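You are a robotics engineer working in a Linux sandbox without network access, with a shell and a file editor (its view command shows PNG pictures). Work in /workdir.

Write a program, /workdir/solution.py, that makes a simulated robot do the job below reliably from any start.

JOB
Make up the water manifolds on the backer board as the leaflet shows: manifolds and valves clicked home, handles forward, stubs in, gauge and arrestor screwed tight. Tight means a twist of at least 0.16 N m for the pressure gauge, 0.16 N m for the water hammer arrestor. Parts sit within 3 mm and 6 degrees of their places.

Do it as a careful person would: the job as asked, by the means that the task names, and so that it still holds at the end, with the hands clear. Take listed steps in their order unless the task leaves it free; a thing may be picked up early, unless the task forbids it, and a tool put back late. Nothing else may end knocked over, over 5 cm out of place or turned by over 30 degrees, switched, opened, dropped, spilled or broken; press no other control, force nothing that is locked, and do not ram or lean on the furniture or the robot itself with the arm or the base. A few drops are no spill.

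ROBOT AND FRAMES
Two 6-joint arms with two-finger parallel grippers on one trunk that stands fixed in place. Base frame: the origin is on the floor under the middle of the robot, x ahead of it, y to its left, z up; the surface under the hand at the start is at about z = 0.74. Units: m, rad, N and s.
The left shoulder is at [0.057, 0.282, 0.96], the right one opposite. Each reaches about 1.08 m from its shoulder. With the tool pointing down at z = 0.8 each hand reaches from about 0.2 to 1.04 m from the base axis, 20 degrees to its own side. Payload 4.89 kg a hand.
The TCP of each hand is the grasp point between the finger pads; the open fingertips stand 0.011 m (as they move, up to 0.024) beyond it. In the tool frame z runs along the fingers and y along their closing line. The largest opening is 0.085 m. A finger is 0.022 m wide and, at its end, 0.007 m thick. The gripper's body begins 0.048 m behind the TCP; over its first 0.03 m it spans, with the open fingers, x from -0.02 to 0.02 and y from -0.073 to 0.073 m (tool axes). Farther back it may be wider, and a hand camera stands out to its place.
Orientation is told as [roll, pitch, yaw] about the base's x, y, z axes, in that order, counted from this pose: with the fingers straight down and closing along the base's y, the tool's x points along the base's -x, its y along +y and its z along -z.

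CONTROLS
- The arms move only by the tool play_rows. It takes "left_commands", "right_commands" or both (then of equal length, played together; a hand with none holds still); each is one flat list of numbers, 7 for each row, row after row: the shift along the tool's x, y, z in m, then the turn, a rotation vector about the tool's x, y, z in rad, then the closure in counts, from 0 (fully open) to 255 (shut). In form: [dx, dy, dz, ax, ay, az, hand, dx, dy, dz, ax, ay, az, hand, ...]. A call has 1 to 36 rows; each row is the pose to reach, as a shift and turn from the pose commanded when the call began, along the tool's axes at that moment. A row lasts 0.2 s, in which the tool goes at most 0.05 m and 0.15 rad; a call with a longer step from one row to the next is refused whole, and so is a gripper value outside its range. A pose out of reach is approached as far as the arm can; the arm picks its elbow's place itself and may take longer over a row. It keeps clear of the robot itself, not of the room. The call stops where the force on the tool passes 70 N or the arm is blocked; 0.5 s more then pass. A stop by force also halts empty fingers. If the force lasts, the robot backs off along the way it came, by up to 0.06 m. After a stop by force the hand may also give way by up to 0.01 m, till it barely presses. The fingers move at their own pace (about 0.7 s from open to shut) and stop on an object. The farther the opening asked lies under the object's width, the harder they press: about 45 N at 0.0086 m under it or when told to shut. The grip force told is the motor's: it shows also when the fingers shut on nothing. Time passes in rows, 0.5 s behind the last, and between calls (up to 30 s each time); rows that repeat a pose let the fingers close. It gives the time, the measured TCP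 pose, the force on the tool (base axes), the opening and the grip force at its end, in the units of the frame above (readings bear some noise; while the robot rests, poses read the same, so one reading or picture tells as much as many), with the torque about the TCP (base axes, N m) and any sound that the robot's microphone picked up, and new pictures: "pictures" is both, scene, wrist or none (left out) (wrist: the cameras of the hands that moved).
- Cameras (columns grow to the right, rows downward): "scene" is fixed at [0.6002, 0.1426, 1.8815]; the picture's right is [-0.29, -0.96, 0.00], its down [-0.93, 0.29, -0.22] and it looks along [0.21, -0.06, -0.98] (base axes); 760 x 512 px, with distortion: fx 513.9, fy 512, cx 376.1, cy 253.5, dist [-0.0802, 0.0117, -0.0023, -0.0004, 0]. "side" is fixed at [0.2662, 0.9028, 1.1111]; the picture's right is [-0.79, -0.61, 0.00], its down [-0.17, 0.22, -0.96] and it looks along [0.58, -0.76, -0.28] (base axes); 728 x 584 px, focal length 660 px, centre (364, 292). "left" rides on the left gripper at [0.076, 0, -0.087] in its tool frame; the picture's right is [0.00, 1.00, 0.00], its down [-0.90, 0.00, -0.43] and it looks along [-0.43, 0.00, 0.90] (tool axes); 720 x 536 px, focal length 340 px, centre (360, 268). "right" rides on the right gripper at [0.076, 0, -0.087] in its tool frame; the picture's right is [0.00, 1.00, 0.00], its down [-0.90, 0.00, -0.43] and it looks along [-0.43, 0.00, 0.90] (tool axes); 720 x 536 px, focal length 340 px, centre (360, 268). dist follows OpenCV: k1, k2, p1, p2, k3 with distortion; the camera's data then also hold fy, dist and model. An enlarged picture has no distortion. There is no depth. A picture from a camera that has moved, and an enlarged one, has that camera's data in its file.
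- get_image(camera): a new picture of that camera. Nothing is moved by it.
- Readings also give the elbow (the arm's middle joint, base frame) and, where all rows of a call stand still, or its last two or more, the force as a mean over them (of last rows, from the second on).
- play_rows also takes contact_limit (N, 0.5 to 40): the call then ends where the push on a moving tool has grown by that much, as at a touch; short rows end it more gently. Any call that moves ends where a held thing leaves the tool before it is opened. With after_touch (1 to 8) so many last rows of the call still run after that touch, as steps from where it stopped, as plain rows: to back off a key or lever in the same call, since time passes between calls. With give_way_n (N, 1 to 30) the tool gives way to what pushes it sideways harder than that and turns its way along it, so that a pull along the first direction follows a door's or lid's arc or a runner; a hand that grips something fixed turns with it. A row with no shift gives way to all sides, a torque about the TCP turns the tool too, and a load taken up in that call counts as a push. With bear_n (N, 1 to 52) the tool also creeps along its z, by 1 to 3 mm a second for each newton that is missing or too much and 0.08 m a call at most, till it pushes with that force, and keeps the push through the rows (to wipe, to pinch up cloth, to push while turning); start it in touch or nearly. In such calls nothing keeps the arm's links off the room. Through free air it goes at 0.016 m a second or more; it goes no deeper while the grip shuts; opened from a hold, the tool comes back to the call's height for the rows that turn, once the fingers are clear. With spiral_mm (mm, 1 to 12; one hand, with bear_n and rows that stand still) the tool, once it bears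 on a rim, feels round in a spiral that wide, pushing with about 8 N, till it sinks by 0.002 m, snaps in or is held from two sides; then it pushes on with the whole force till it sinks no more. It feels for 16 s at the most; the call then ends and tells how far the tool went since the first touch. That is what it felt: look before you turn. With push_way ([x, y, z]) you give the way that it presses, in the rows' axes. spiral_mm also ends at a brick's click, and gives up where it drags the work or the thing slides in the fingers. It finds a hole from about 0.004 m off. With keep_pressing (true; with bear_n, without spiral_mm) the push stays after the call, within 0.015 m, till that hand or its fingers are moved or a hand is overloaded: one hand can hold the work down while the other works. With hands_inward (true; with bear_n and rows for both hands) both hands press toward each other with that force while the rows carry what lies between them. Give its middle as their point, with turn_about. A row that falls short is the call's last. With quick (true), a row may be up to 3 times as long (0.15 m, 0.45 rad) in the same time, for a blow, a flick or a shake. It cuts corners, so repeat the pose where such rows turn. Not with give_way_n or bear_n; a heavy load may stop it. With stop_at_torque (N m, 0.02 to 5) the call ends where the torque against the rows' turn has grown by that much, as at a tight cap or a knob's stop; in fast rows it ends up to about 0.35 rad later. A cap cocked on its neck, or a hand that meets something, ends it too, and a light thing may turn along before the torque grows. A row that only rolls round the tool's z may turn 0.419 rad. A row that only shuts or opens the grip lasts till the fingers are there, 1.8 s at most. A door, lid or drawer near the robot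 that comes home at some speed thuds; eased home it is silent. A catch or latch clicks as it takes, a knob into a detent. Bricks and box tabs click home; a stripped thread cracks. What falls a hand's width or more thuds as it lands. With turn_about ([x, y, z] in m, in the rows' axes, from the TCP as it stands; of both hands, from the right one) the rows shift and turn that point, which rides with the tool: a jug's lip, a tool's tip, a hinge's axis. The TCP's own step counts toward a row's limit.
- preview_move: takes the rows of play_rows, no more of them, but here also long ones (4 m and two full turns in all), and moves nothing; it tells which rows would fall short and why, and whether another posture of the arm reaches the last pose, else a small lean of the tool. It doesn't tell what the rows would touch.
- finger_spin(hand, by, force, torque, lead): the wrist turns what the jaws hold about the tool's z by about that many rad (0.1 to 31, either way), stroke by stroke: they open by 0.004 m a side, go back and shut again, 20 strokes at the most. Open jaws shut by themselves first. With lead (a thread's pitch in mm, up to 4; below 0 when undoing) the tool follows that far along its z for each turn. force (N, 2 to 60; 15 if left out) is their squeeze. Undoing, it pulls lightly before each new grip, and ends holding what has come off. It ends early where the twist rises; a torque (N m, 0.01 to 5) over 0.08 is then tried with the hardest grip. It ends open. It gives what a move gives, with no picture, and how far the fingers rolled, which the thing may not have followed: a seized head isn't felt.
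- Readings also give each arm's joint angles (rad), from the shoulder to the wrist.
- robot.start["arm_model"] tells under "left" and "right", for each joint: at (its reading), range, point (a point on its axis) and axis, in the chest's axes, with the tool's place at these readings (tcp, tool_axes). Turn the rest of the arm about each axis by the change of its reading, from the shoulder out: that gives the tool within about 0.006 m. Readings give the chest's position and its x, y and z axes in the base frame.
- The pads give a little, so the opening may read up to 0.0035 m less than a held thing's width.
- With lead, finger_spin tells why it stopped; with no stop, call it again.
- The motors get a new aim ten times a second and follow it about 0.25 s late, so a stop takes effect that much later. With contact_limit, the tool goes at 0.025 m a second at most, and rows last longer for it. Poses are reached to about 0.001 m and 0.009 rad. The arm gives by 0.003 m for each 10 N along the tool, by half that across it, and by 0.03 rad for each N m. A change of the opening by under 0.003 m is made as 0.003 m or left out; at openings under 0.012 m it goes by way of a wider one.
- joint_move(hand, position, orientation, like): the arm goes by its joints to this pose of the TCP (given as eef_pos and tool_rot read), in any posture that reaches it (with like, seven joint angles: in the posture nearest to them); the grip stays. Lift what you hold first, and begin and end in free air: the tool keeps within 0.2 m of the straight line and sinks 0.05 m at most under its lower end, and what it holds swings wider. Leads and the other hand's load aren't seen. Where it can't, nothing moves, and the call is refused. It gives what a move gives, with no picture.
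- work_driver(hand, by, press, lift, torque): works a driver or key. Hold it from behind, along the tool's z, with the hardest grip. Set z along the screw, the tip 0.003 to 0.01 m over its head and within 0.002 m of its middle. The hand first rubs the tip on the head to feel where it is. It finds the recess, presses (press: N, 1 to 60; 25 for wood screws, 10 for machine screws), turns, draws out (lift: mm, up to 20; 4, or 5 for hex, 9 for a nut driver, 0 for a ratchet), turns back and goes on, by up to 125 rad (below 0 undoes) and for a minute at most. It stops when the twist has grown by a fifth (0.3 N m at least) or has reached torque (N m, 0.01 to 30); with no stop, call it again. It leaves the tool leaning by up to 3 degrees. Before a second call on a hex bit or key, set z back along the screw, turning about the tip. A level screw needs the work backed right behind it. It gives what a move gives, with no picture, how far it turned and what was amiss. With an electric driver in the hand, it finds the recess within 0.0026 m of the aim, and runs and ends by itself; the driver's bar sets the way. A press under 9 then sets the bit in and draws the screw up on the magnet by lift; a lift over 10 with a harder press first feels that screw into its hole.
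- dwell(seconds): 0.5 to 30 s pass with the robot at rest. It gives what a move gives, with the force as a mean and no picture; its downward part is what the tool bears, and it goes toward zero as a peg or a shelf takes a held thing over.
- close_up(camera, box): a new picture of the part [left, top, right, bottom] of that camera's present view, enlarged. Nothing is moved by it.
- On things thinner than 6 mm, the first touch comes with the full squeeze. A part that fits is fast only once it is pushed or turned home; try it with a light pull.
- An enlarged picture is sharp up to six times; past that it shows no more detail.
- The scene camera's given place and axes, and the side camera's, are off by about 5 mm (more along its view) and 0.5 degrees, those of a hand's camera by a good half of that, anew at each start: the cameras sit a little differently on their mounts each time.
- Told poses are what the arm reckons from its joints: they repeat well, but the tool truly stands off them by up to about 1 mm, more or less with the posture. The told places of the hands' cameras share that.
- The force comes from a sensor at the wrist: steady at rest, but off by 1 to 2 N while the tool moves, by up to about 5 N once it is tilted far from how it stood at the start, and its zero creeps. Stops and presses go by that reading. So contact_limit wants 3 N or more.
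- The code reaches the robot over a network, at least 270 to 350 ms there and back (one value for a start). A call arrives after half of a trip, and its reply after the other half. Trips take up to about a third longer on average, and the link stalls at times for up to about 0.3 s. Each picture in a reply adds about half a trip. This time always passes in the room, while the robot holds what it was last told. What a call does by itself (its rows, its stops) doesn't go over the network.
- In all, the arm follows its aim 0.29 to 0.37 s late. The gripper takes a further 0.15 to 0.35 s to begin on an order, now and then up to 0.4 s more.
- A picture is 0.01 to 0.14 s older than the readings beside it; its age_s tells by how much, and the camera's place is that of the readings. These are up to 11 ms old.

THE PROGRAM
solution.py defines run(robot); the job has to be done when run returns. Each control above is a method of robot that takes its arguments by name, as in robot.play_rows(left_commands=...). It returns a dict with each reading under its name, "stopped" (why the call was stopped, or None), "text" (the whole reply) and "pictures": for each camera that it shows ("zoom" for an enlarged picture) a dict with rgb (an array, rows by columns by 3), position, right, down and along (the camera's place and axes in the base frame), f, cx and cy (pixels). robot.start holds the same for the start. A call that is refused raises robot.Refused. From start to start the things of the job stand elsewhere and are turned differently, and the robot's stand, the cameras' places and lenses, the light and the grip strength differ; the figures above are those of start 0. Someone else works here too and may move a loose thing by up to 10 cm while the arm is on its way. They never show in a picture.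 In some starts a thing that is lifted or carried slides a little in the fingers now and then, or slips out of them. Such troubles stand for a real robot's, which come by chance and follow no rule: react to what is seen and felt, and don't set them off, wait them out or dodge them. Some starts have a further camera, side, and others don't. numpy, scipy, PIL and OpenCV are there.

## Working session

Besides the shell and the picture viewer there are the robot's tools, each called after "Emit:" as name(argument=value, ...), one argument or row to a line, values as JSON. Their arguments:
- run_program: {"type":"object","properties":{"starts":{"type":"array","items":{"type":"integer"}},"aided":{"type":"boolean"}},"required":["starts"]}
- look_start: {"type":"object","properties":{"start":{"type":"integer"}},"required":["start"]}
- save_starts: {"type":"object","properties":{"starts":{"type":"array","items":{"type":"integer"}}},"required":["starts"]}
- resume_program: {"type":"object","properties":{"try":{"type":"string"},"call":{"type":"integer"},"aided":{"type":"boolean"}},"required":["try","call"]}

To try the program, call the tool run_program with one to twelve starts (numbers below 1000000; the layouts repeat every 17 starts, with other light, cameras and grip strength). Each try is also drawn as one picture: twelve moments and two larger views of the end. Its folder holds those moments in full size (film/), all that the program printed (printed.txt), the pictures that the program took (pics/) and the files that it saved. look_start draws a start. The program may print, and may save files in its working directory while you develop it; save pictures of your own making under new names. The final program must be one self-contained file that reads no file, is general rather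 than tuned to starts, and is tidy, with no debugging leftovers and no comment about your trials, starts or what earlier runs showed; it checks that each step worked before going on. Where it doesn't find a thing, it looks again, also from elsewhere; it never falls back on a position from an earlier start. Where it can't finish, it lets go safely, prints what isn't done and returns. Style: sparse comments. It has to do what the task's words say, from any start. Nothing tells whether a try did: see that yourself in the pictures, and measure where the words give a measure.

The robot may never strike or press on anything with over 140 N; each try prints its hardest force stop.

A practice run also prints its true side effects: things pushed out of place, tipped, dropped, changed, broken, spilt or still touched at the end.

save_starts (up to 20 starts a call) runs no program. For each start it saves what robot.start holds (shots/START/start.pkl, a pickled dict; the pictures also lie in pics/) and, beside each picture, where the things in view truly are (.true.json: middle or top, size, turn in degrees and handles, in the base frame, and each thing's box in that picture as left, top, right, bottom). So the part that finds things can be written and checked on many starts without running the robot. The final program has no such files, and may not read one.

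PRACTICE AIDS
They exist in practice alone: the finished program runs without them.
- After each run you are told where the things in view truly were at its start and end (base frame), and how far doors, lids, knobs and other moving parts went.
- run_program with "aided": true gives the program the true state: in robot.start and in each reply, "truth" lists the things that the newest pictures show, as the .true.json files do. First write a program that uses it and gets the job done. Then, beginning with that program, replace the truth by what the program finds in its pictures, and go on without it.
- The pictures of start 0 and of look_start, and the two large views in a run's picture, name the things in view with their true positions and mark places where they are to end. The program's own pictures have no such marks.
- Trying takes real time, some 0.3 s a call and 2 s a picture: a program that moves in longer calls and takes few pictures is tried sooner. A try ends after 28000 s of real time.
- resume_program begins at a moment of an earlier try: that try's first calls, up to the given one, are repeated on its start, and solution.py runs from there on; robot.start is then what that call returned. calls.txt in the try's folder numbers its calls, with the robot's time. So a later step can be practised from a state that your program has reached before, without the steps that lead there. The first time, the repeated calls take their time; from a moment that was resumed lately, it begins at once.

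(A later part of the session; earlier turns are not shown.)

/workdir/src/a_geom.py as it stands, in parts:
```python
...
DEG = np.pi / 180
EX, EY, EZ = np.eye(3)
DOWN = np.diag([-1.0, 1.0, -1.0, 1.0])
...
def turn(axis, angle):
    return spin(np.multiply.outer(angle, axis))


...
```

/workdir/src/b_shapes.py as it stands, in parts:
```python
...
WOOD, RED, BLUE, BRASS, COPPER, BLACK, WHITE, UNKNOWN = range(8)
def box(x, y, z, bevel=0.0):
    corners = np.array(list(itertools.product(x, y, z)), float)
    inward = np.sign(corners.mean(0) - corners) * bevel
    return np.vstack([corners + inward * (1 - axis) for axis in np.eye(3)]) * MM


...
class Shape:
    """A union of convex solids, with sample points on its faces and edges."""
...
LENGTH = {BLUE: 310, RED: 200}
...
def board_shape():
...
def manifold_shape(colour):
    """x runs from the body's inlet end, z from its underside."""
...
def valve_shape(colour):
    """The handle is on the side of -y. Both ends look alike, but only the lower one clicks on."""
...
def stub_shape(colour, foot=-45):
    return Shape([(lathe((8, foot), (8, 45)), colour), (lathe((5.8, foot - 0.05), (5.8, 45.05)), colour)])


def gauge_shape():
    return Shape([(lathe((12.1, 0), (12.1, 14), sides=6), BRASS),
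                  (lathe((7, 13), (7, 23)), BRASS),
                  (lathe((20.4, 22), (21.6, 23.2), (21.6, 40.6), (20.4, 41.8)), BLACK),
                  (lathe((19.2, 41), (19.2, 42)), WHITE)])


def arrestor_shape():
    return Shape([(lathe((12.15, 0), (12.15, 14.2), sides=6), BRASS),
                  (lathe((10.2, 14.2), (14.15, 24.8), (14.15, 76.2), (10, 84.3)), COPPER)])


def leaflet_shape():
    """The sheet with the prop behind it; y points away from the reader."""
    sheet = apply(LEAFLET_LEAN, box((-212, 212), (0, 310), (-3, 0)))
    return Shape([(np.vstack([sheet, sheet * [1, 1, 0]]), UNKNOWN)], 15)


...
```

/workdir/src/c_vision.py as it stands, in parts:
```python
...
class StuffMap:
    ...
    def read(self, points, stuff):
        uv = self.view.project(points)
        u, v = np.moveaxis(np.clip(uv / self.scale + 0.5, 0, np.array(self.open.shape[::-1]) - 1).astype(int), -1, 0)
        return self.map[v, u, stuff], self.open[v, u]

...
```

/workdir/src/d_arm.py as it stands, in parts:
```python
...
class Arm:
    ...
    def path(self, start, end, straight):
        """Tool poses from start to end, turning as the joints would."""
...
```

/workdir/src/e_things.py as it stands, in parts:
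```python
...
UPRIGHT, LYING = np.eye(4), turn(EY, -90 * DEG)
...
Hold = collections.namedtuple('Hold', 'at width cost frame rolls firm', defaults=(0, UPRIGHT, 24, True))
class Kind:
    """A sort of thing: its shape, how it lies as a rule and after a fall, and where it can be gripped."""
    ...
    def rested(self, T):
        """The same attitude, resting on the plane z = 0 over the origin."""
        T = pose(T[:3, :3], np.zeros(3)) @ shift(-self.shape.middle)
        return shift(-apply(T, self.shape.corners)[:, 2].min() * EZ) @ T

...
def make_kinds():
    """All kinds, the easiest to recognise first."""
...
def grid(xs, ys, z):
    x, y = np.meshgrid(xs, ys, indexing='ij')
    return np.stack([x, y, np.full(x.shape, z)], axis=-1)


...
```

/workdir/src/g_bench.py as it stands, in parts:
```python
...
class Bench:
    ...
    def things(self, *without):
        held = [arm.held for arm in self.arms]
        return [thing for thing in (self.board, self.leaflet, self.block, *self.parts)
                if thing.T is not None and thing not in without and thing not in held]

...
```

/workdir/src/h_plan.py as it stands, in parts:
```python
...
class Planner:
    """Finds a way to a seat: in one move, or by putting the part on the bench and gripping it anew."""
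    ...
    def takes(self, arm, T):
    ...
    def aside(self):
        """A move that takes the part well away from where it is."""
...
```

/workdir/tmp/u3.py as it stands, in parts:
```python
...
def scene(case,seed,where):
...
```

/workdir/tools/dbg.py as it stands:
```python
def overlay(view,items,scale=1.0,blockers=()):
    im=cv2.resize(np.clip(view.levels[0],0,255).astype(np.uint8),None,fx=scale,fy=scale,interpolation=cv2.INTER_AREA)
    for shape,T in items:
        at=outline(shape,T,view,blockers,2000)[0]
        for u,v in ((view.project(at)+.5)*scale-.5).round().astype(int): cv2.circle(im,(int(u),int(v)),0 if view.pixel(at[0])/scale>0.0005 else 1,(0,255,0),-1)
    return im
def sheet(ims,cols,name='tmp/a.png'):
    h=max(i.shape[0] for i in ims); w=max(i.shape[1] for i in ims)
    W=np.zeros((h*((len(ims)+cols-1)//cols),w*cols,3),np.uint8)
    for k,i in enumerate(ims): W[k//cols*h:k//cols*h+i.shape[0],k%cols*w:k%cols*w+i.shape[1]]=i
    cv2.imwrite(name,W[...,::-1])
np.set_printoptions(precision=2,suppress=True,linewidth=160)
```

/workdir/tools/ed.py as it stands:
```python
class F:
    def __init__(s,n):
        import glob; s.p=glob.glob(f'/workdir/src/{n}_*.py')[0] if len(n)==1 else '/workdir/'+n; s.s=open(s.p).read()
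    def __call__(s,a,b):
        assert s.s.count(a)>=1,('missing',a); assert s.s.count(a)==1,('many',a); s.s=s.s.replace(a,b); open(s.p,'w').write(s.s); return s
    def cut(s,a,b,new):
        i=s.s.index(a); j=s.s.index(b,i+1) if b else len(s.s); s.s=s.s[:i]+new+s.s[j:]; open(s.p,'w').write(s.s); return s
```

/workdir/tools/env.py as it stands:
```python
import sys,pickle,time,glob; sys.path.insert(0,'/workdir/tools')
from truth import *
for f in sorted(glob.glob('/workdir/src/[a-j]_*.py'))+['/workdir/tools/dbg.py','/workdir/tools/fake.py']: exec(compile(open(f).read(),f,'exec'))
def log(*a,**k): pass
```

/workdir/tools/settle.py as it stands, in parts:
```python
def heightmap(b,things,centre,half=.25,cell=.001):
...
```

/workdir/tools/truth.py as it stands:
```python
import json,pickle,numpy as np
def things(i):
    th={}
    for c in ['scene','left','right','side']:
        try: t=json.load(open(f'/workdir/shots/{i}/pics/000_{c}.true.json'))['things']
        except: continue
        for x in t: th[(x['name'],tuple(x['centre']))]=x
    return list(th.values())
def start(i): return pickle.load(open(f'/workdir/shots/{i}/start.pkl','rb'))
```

```bash
cd /workdir && python - <<'P'
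import sys; sys.path.insert(0,'tools')
from ed import F
e=F('e')
e.cut("def make_kinds():","def grid(",'''def make_kinds():
    """All kinds, the easiest to recognise first."""
    def lying(rolls, slopes):
        return [turn(EY, slope * DEG) @ LYING @ turn(EZ, roll * DEG) for roll in rolls for slope in slopes]

    colours, sides = ((BLUE, 'cold'), (RED, 'hot')), turn(EX, np.array([-90, 90]) * DEG)
    kinds = {'board': Kind('backer board', board_shape(), BLUE),
             'leaflet': Kind('leaflet', leaflet_shape(), WOOD),
             'block': Kind('stub block', Shape([(box((-86, 86), (-56, 56), (0, 36)), WOOD)], 8), WOOD)}
    for colour, word in colours:
        middle = LENGTH[colour] / 2 - 5
        holds = [Hold((middle + x, 0, 15), 26, abs(x) / 50, rolls=2) for x in (0, -25, 25)]
        holds += [Hold((middle + x, 0, 13), 26, 0.5, side, 2) for side in sides for x in (-28, 28)]
        holds += [Hold((middle, 0, 47), 16, 1.5), Hold((middle, 0, 13), 26, 0.5, DOWN, 2)]
        kinds['manifold', colour] = Kind(word + ' manifold', manifold_shape(colour), colour, [UPRIGHT, *sides],
                                         turn(EX, np.array([-120, -55, 55, 120]) * DEG), holds, 'manifold')
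    for colour, word in colours:
        holds = [Hold((0, 0, 21), 25, 0, turn(EZ, 22.5 * DEG), 8), Hold((0, 0, 21), 26.3, 0.2, firm=False),
                 Hold((0, 0, -21), 26.3, 0.2, DOWN, firm=False), Hold((0, 0, 0), 26.3, 2, rolls=12, firm=False),
                 *(Hold((0, 0, 0), 64, 3, side, 2, False) for side in sides)]
        kinds['valve', colour] = Kind(word + ' valve', valve_shape(colour), colour, [UPRIGHT, *lying([8], [0])],
                                      lying([-35, -62, -90], [0]) + lying([8, 50, 90], [-25, 25]), holds, 'valve')
    holds = [Hold((0, 0, 50), 28), Hold((0, 0, 32), 28, 0.15), Hold((0, 0, 68), 28, 0.6),
             Hold((0, 0, 7), 23, 3, DOWN, firm=False)]
    kinds['arrestor'] = Kind('water hammer arrestor', arrestor_shape(), COPPER, [UPRIGHT, LYING],
                             [DOWN, *lying([0], [-22, 22])], holds, 'screw')
    kinds['gauge'] = Kind('pressure gauge', gauge_shape(), WHITE, falls=lying([0], [25, 50]),
                          holds=[Hold((0, 0, 32), 43), Hold((0, 0, 7), 23, 3, firm=False)], sort='screw')
    kinds['fallen gauge'] = Kind('pressure gauge', gauge_shape(), BRASS, [LYING, DOWN], lying([0], [-25, 25]),
                                 sort='screw')
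    for colour, word in colours:
        holds = [Hold((0, 0, 28), 16), Hold((0, 0, -28), 16, 0, DOWN), Hold((0, 0, 0), 16, 1, firm=False),
                 Hold((0, 0, 41), 16, 2, firm=False), Hold((0, 0, -41), 16, 2, DOWN, firm=False)]
        kinds['stub', colour] = Kind(word + ' stub', stub_shape(colour), colour, [UPRIGHT, LYING],
                                     lying([0], [20, 45]), holds, 'stub')
        kinds['stub top', colour] = Kind(word + ' stub', stub_shape(colour, -21), colour, sort='stub')
    return kinds


''')
P
python - <<'P'
exec(open('/workdir/tools/env.py').read())
k=make_kinds()
for key in [('valve',BLUE),'gauge','fallen gauge','arrestor',('stub',RED)]:
    print(key,[ (R[2,:3].round(2).tolist()) for R in k[key].rests+k[key].falls])
for a in (8,35,62,90): print((LYING@turn(EZ,a*DEG))[2,:3])
print(turn(EY,62*DEG)[2,:3])
P
```

```text
('valve', 2) [[0.0, 0.0, 1.0], [0.99, -0.14, 0.0], [0.82, 0.57, 0.0], [0.47, 0.88, 0.0], [0.0, 1.0, 0.0], [0.9, -0.13, -0.42], [0.9, -0.13, 0.42], [0.58, -0.69, -0.42], [0.58, -0.69, 0.42], [0.0, -0.91, -0.42], [0.0, -0.91, 0.42]]
gauge [[0.0, 0.0, 1.0], [0.91, 0.0, 0.42], [0.64, 0.0, 0.77]]
fallen gauge [[1.0, 0.0, 0.0], [0.0, 0.0, -1.0], [0.91, 0.0, -0.42], [0.91, 0.0, 0.42]]
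arrestor [[0.0, 0.0, 1.0], [1.0, 0.0, 0.0], [0.0, 0.0, -1.0], [0.93, 0.0, -0.37], [0.93, 0.0, 0.37]]
('stub', 1) [[0.0, 0.0, 1.0], [1.0, 0.0, 0.0], [0.94, 0.0, 0.34], [0.71, 0.0, 0.71]]
[ 0.99 -0.14  0.  ]
[ 0.82 -0.57  0.  ]
[ 0.47 -0.88  0.  ]
[ 0. -1.  0.]
[-0.88  0.    0.47]
```

```bash
cd /workdir && python - <<'P'
import sys; sys.path.insert(0,'tools')
from ed import F
e=F('e')
e("lying([-35, -62, -90], [0]) + lying([8, 50, 90], [-25, 25]), holds, 'valve')","lying([35, 62, 90], [0]) + lying([8, -35, -75], [-26, 26]), holds, 'valve')")
e("falls=lying([0], [25, 50])","falls=lying([0], [55])")
e('''        holds += [Hold((middle, 0, 47), 16, 1.5), Hold((middle, 0, 13), 26, 0.5, DOWN, 2)]
''','''        holds.append(Hold((middle, 0, 47), 16, 1.5))
''')
h=F('h')
h('''        rests, best = self.kind.rests[:1], None
        if legs > 2:
            rests = self.kind.rests + [self.kind.rested(LYING)] * (self.kind is self.bench.kinds['gauge'])
        for rest in rests:
''','''        best = None
        for rest in self.stopovers(source) if legs > 2 else self.kind.rests[:1]:
''')
h('''    def plan(self, source, legs):''','''    def stopovers(self, source):
        """The attitudes in which the part may be put down on its way, the present one last."""
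        kind = self.kind
        others = [kind.rests[-1] @ DOWN] * (kind.sort == 'valve') + [LYING] * (kind is self.bench.kinds['gauge'])
        return kind.rests + [kind.rested(T) for T in (*others, source)]

    def plan(self, source, legs):''')
h('''        for rest in self.kind.rests[::-1] * bool(arms):
''','''        for rest in self.stopovers(self.part.T) * bool(arms):
''')
j=F('j')
j('''        for part in parts:
            others =''','''        for planner in planners:
            move = planner.aside() if planner.finishers else None
            if move:
                return move, planner.part
        for part in parts:
            others =''')
P
export OMP_NUM_THREADS=1; (timeout 560 python tmp/u3.py 0 sa 30 any > tmp/o1.txt 2>&1 & timeout 560 python tmp/u3.py 0 vg 30 board > tmp/o2.txt 2>&1; wait); cat tmp/o1.txt tmp/o2.txt | awk '/^OK/{n++; if(NF>19)print; next}{print}END{print n}' | cut -c1-200
```

```text
OK   10s s 2 lay 5 seat 15 on board [ 117.16 -122.99    7.94] up [ 1. -0.  0.] stuR10.3 stuR7.7 stuR0.1!
OK   14s s 3 lay 5 seat 13 on board [171.12  32.1   25.94] up [1. 0. 0.] stuR11.6 stuR7.2 stuR0.0!
FAIL 5s s 4 lay 14 seat 15 on board [-279.18  -43.86    7.94] up [ 1. -0.  0.] <<no hot stub is found that the hands can >> <<no hot stub is found that the hands can >> <<no hot stub is found that the
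OK   7s s 5 lay 1 seat 10 on board [ 71.85 -67.69  25.93] up [ 1. -0. -0.] stuL0.2!
FAIL 15s s 7 lay 0 seat 13 on board [-209.17  -73.39    7.99] up [ 1. -0.  0.] <<no cold stub is found that the hands can>> <<no cold stub is found that the hands can>> <<no cold stub is found that th
OK   9s s 9 lay 2 seat 13 on board [223.36  39.22   8.  ] up [ 1.  0. -0.] stuR7.2 stuR0.0! <<the cold stub sits badly in the hand>> stuR0.0!
FAIL 19s s 13 lay 16 seat 13 on board [-128.18    4.09   25.94] up [1. 0. 0.] <<no cold stub is found that the hands can>> <<no cold stub is found that the hands can>> <<no cold stub is found that the
OK   9s s 16 lay 4 seat 15 on board [206.99 -82.59   7.94] up [ 1. -0.  0.] stuL9.2 stuL0.0!
OK   5s s 17 lay 4 seat 11 on board [ 1.1   2.65 25.95] up [ 1. -0. -0.] stuR0.0!
OK   7s s 19 lay 3 seat 11 on board [176.73  66.04  25.94] up [ 1. -0. -0.] stuR3.6 stuR0.7!
FAIL 13s s 23 lay 12 seat 13 on board [85.34  4.6  25.95] up [ 1.  0. -0.] <<no cold stub is found that the hands can>> <<no cold stub is found that the hands can>> <<no cold stub is found that the ha
OK   9s s 24 lay 14 seat 15 on board [-213.49  -76.25    7.94] up [ 1. -0.  0.] stuR3.1 stuR1.3 stuR8.2 stuR0.0!
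FAIL 6s s 27 lay 3 seat 15 on board [ 94.45 -39.83  25.97] up [ 1.  0. -0.] <<no hot stub is found that the hands can >> <<no hot stub is found that the hands can >> <<no hot stub is found that the ha
OK   4s a 0 lay 13 seat 2 on board [367.19  77.43  14.04] up [ 1. -0. -0.] arrL5.0 arrL0.1!
OK   4s a 1 lay 15 seat 2 on board [-208.83  113.05   14.03] up [ 1. -0. -0.] arrL5.0 arrL0.0!
OK   4s a 2 lay 11 seat 2 on board [258.2   10.43  14.04] up [ 1. -0.  0.] arrL4.8 arrL0.0!
OK   6s a 3 lay 5 seat 2 on board [-276.95  200.55   14.03] up [ 1. -0.  0.] arrL7.7 arrL6.0 arrL0.0!
OK   4s a 5 lay 1 seat 2 on board [  20.71 -120.43   21.28] up [ 0.97  0.   -0.22] arrL5.8 arrR0.0!
OK   4s a 6 lay 14 seat 2 on board [ 303.8  -265.02   14.03] up [1. 0. 0.] arrL4.9 arrL0.0!
OK   8s a 8 lay 16 seat 2 on board [209.84  68.5   14.05] up [1. 0. 0.] arrL14.0 arrL4.8 arrL0.0!
OK   5s a 9 lay 14 seat 2 on board [163.59 -49.85  32.03] up [ 1. -0. -0.] arrL4.8 arrL0.0!
OK   4s a 10 lay 14 seat 2 on board [ 343.76 -242.82   14.03] up [ 1. -0. -0.] arrL4.8 arrL0.0!
FAIL 31s a 11 lay 2 seat 2 on board [-84.72 -83.69  32.04] up [1. 0. 0.] <<no water hammer arrestor is found that t>> <<no water hammer arrestor is found that t>> <<no water hammer arrestor is found t
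OK   6s a 12 lay 0 seat 2 on board [100.09 -54.14  32.03] up [ 1. -0. -0.] arrL7.5 arrL5.9 arrL1.1!
OK   6s a 13 lay 16 seat 2 on board [396.57 165.14  14.03] up [ 1.  0. -0.] arrL9.5 arrL4.8 arrL0.0!
OK   6s a 14 lay 0 seat 2 on board [231.7  -49.15  14.03] up [ 1.  0. -0.] arrL6.4 arrL1.1!
OK   5s a 15 lay 2 seat 2 on board [-215.09  -84.     23.06] up [ 0.95 -0.    0.31] arrR4.4 arrR0.0!
OK   6s a 16 lay 16 seat 2 on board [288.11 157.24  25.77] up [ 0.93 -0.   -0.37] arrL7.4 arrR4.9 arrR0.0!
OK   6s a 17 lay 3 seat 2 on board [-88.73 123.02  14.04] up [ 1.  0. -0.] arrL8.6 arrR0.0!
OK   4s a 18 lay 7 seat 2 on board [-109.97 -110.59   25.68] up [ 0.93 -0.    0.38] arrR4.2 arrR0.0!
OK   4s a 19 lay 13 seat 2 on board [231.09  61.06  14.03] up [ 1. -0. -0.] arrL4.9 arrL0.1!
OK   5s a 20 lay 13 seat 2 on board [114.93 -34.73  32.04] up [ 1. -0. -0.] arrL6.8 arrL5.1 arrL0.1!
FAIL 19s a 21 lay 4 seat 2 on board [-62.66  -0.2   32.04] up [ 1. -0. -0.] <<no water hammer arrestor is found that t>> <<no water hammer arrestor is found that t>> <<no water hammer arrestor is foun
FAIL 20s a 22 lay 12 seat 2 on board [-204.45  -13.5    14.11] up [ 1. -0.  0.] <<no water hammer arrestor is found that t>> <<no water hammer arrestor is found that t>> <<no water hammer arrestor is 
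OK   4s a 25 lay 14 seat 2 on board [ 311.23 -226.8    14.04] up [1. 0. 0.] arrL5.2 arrL0.0!
OK   4s a 26 lay 14 seat 2 on board [  29.38 -137.49   14.04] up [1. 0. 0.] arrL5.1 arrL0.0!
OK   9s a 27 lay 6 seat 2 on board [-272.96   87.29   14.03] up [ 1. -0. -0.] gauL0.0 arrL5.0 arrL0.0!
OK   8s v 0 lay 7 seat 8 on board [-215.05   -0.15   14.49] up [ 0.99 -0.14  0.  ] valL8.9 valL6.1 valL0.1!
OK   5s v 1 lay 10 seat 5 on board [103.29 -67.01  32.49] up [ 0.99 -0.14  0.  ] valL5.9 valL0.1!
OK   7s v 2 lay 6 seat 8 on board [-150.67 -120.15   20.89] up [ 0.92  0.24 -0.31] valL6.0 valL0.1!
OK   4s v 4 lay 6 seat 9 on board [-126.52 -128.92   14.48] up [ 0.99 -0.14  0.  ] valL6.0 valL0.2!
OK   6s v 7 lay 1 seat 5 on board [-59.85  -1.76  32.5 ] up [-0.99 -0.14  0.  ] valL5.9 valL0.1!
OK   7s v 9 lay 0 seat 4 on board [ 48.04 121.08  14.49] up [ 0.99 -0.14 -0.  ] valL5.9 valL0.2!
OK   4s v 10 lay 1 seat 9 on board [-223.81  -37.69   14.49] up [ 0.99 -0.14 -0.  ] valL8.0 valL0.1!
OK   4s v 11 lay 15 seat 8 on board [-206.42  -35.14   18.72] up [ 0.72 -0.7   0.  ] valL5.9 valL0.1!
OK   6s v 12 lay 3 seat 4 on board [-131.42    0.94   32.48] up [-0.99 -0.14 -0.  ] valL5.7 valL0.1!
OK   3s v 14 lay 5 seat 9 on board [-221.38   -4.27   14.48] up [ 0.99 -0.14 -0.  ] valL6.0 valL0.1!
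OK   5s v 15 lay 9 seat 5 on board [103.31  -0.3   32.5 ] up [ 0.99 -0.14  0.  ] valL5.9 valL0.2!
OK   4s v 16 lay 9 seat 6 on board [112.24 -28.25  32.51] up [ 0.99 -0.14  0.  ] valL5.8 valL0.2!
FAIL 10s v 17 lay 4 seat 9 on board [-92.18   5.46  32.48] up [ 0.99 -0.14  0.  ] <<no hot valve is found that the hands can>> <<no hot valve is found that the hands can>> <<no hot valve is found that
OK   7s v 18 lay 9 seat 9 on board [ 84.59 -67.3   32.49] up [ 0.99 -0.14  0.  ] valL11.1 valL8.4 valL0.2!
OK   6s v 19 lay 8 seat 4 on board [-126.33    6.34   33.93] up [ 0.95 -0.33 -0.  ] valL5.7 valL0.1!
OK   6s v 20 lay 10 seat 8 on board [-99.97 -84.03  50.07] up [ 0. -0. -1.] valL6.4 valR0.6!
OK   7s v 21 lay 9 seat 6 on board [32.96 -0.1  50.06] up [ 0. -0. -1.] valL8.9 valL6.0 valL0.3!
OK   4s v 23 lay 2 seat 7 on board [ 70.73 117.51  14.48] up [-0.99 -0.14 -0.  ] valR9.0 valR6.2 valR0.0!
OK   5s v 25 lay 11 seat 5 on board [229.68 -39.14  14.49] up [-0.99 -0.14  0.  ] valL5.9 valL0.2!
FAIL 10s v 26 lay 2 seat 7 on board [-12.4   -9.27  32.48] up [ 0.99 -0.14 -0.  ] <<no cold valve is found that the hands ca>> <<no cold valve is found that the hands ca>> <<no cold valve is found tha
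OK   3s v 27 lay 0 seat 7 on board [224.51  47.02  14.49] up [ 0.99 -0.14 -0.  ] valL5.8 valL0.2!
OK   4s v 28 lay 8 seat 7 on board [-54.24 135.7   14.49] up [ 0.99 -0.14  0.  ] valR6.7 valR0.2!
OK   4s v 29 lay 2 seat 6 on board [-93.06  80.55  38.83] up [-0.14 -0.99  0.  ] valL6.0 valL0.1!
OK   14s g 1 lay 8 seat 3 on board [-14.1 123.4  21. ] up [-0.  0. -1.] gauR0.4 gauR1.2 gauR6.0 gauR8.7 gauL5.6 gauR0.0!
OK   3s g 2 lay 13 seat 3 on board [183.19  63.13  39.42] up [ 1. -0.  0.] gauL6.6 gauL5.0 gauL0.0!
OK   4s g 5 lay 13 seat 3 on board [124.44  82.55  39.51] up [ 1.  0. -0.] gauL6.9 gauL0.0!
OK   3s g 8 lay 15 seat 3 on board [-24.72 132.26  18.71] up [ 0.91 -0.    0.4 ] gauR3.8 gauR0.0!
OK   3s g 9 lay 12 seat 3 on board [-77.64 115.4   18.53] up [ 0.9  -0.    0.43] gauL5.1 gauR0.0!
FAIL 7s g 10 lay 6 seat 3 on board [-66.64  86.64  36.71] up [0.91 0.   0.4 ] <<no pressure gauge is found that the hand>> <<no pressure gauge is found that the hand>> <<no pressure gauge is found tha
OK   3s g 11 lay 11 seat 3 on board [129.39 127.66  18.71] up [ 0.91 -0.    0.4 ] gauL3.4 gauL0.0!
OK   2s g 12 lay 7 seat 3 on board [-104.68   86.36   36.54] up [ 0.9  -0.    0.43] gauR6.0 gauR0.0!
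OK   4s g 13 lay 12 seat 3 on board [ 19.66 106.16  25.43] up [ 0.97  0.   -0.23] gauL7.2 gauR4.5 gauR0.0!
OK   2s g 14 lay 1 seat 3 on board [ 46.74 122.19  18.53] up [ 0.9  -0.    0.43] gauR5.2 gauR0.0!
OK   4s g 15 lay 9 seat 3 on board [156.98  -7.95  39.02] up [-0. -0. -1.] gauL11.0 gauL4.8 gauL0.0!
OK   6s g 16 lay 11 seat 3 on board [182.1   60.75  39.02] up [-0.  0. -1.] gauL13.6 gauL4.4 gauL0.0!
OK   8s g 17 lay 0 seat 3 on board [160.41  -3.97  39.01] up [ 0.  0. -1.] gauL0.4 gauL10.5 gauL4.4 gauL0.0!
OK   2s g 18 lay 1 seat 3 on board [-87.   140.99  18.71] up [ 0.92 -0.    0.4 ] gauR4.6 gauR0.0!
OK   3s g 19 lay 11 seat 3 on board [213.26  81.79  18.71] up [0.92 0.   0.4 ] gauL4.0 gauL0.0!
OK   3s g 20 lay 3 seat 3 on board [-210.84   30.67   18.53] up [ 0.9  -0.    0.43] gauL4.8 gauR0.0!
OK   9s g 22 lay 8 seat 3 on board [-36.97 201.63  21.01] up [-0.  0. -1.] gauR1.5 gauR12.9 gauR5.6 gauR0.0!
OK   5s g 23 lay 5 seat 3 on board [77.24 15.27 39.03] up [-0.  0. -1.] gauL14.4 gauR5.2 gauR0.0!
OK   2s g 24 lay 5 seat 3 on board [ 30.04 118.8   18.53] up [ 0.9  -0.    0.43] gauR4.7 gauR0.0!
FAIL 7s g 25 lay 3 seat 3 on board [-122.43  -14.28   39.42] up [1. 0. 0.] <<no pressure gauge is found that the hand>> <<no pressure gauge is found that the hand>> <<no pressure gauge is found that t
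OK   7s g 27 lay 2 seat 3 on board [26.22 11.82 39.02] up [-0.  0. -1.] gauR4.7 gauR13.5 gauR5.6 gauR0.0!
OK   7s g 28 lay 10 seat 3 on board [184.41  65.7   39.01] up [-0.  0. -1.] gauL14.5 gauL4.4 gauL0.0!
OK   3s g 29 lay 9 seat 3 on board [174.82  92.87  39.42] up [ 1. -0.  0.] gauL5.2 gauL0.0!
108
```

```bash
cd /workdir && cat > tmp/u4.py <<'P'
import sys; a=sys.argv[1:]; __name__='x'
exec(open('tmp/u3.py').read())
def draw(b,part,label):
    H,low,cell=heightmap(b,b.things(part),part.middle,.15); G,_,_=heightmap(b,[part],part.middle,.15)
    im=cv2.applyColorMap(np.clip((H-b.top)*1400+20,0,255).astype(np.uint8),cv2.COLORMAP_BONE); im[G>H+.001]=(0,0,255); im[(G>b.top)&(G<=H+.001)]//=np.uint8(2)
    im=np.ascontiguousarray(im[::-1,::-1]); cv2.putText(im,label,(3,14),0,.45,(0,255,255)); return im[...,::-1]
ims=[]
for c in a:
    case,seed,where=c[0],int(c[1:-1]),{'a':'any','b':'board'}[c[-1]]
    b,part,s,k=scene(case,seed,where); pl=Planner(b,part,b.board.T@b.seats[k].place)
    n=[int((pl.takes(arm,part.T)<np.inf).sum()) for arm in b.arms]
    ims.append(draw(b,part,f'{c} {n} {part.middle[:2]} f{b.front:.2f}'))
sheet(ims,5,'tmp/m.png')
P
python tmp/u4.py s4a s7a s13a s23a s27a a11a a21a a22a v17b v26b g10b g25b
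```

```text
(no output)
```

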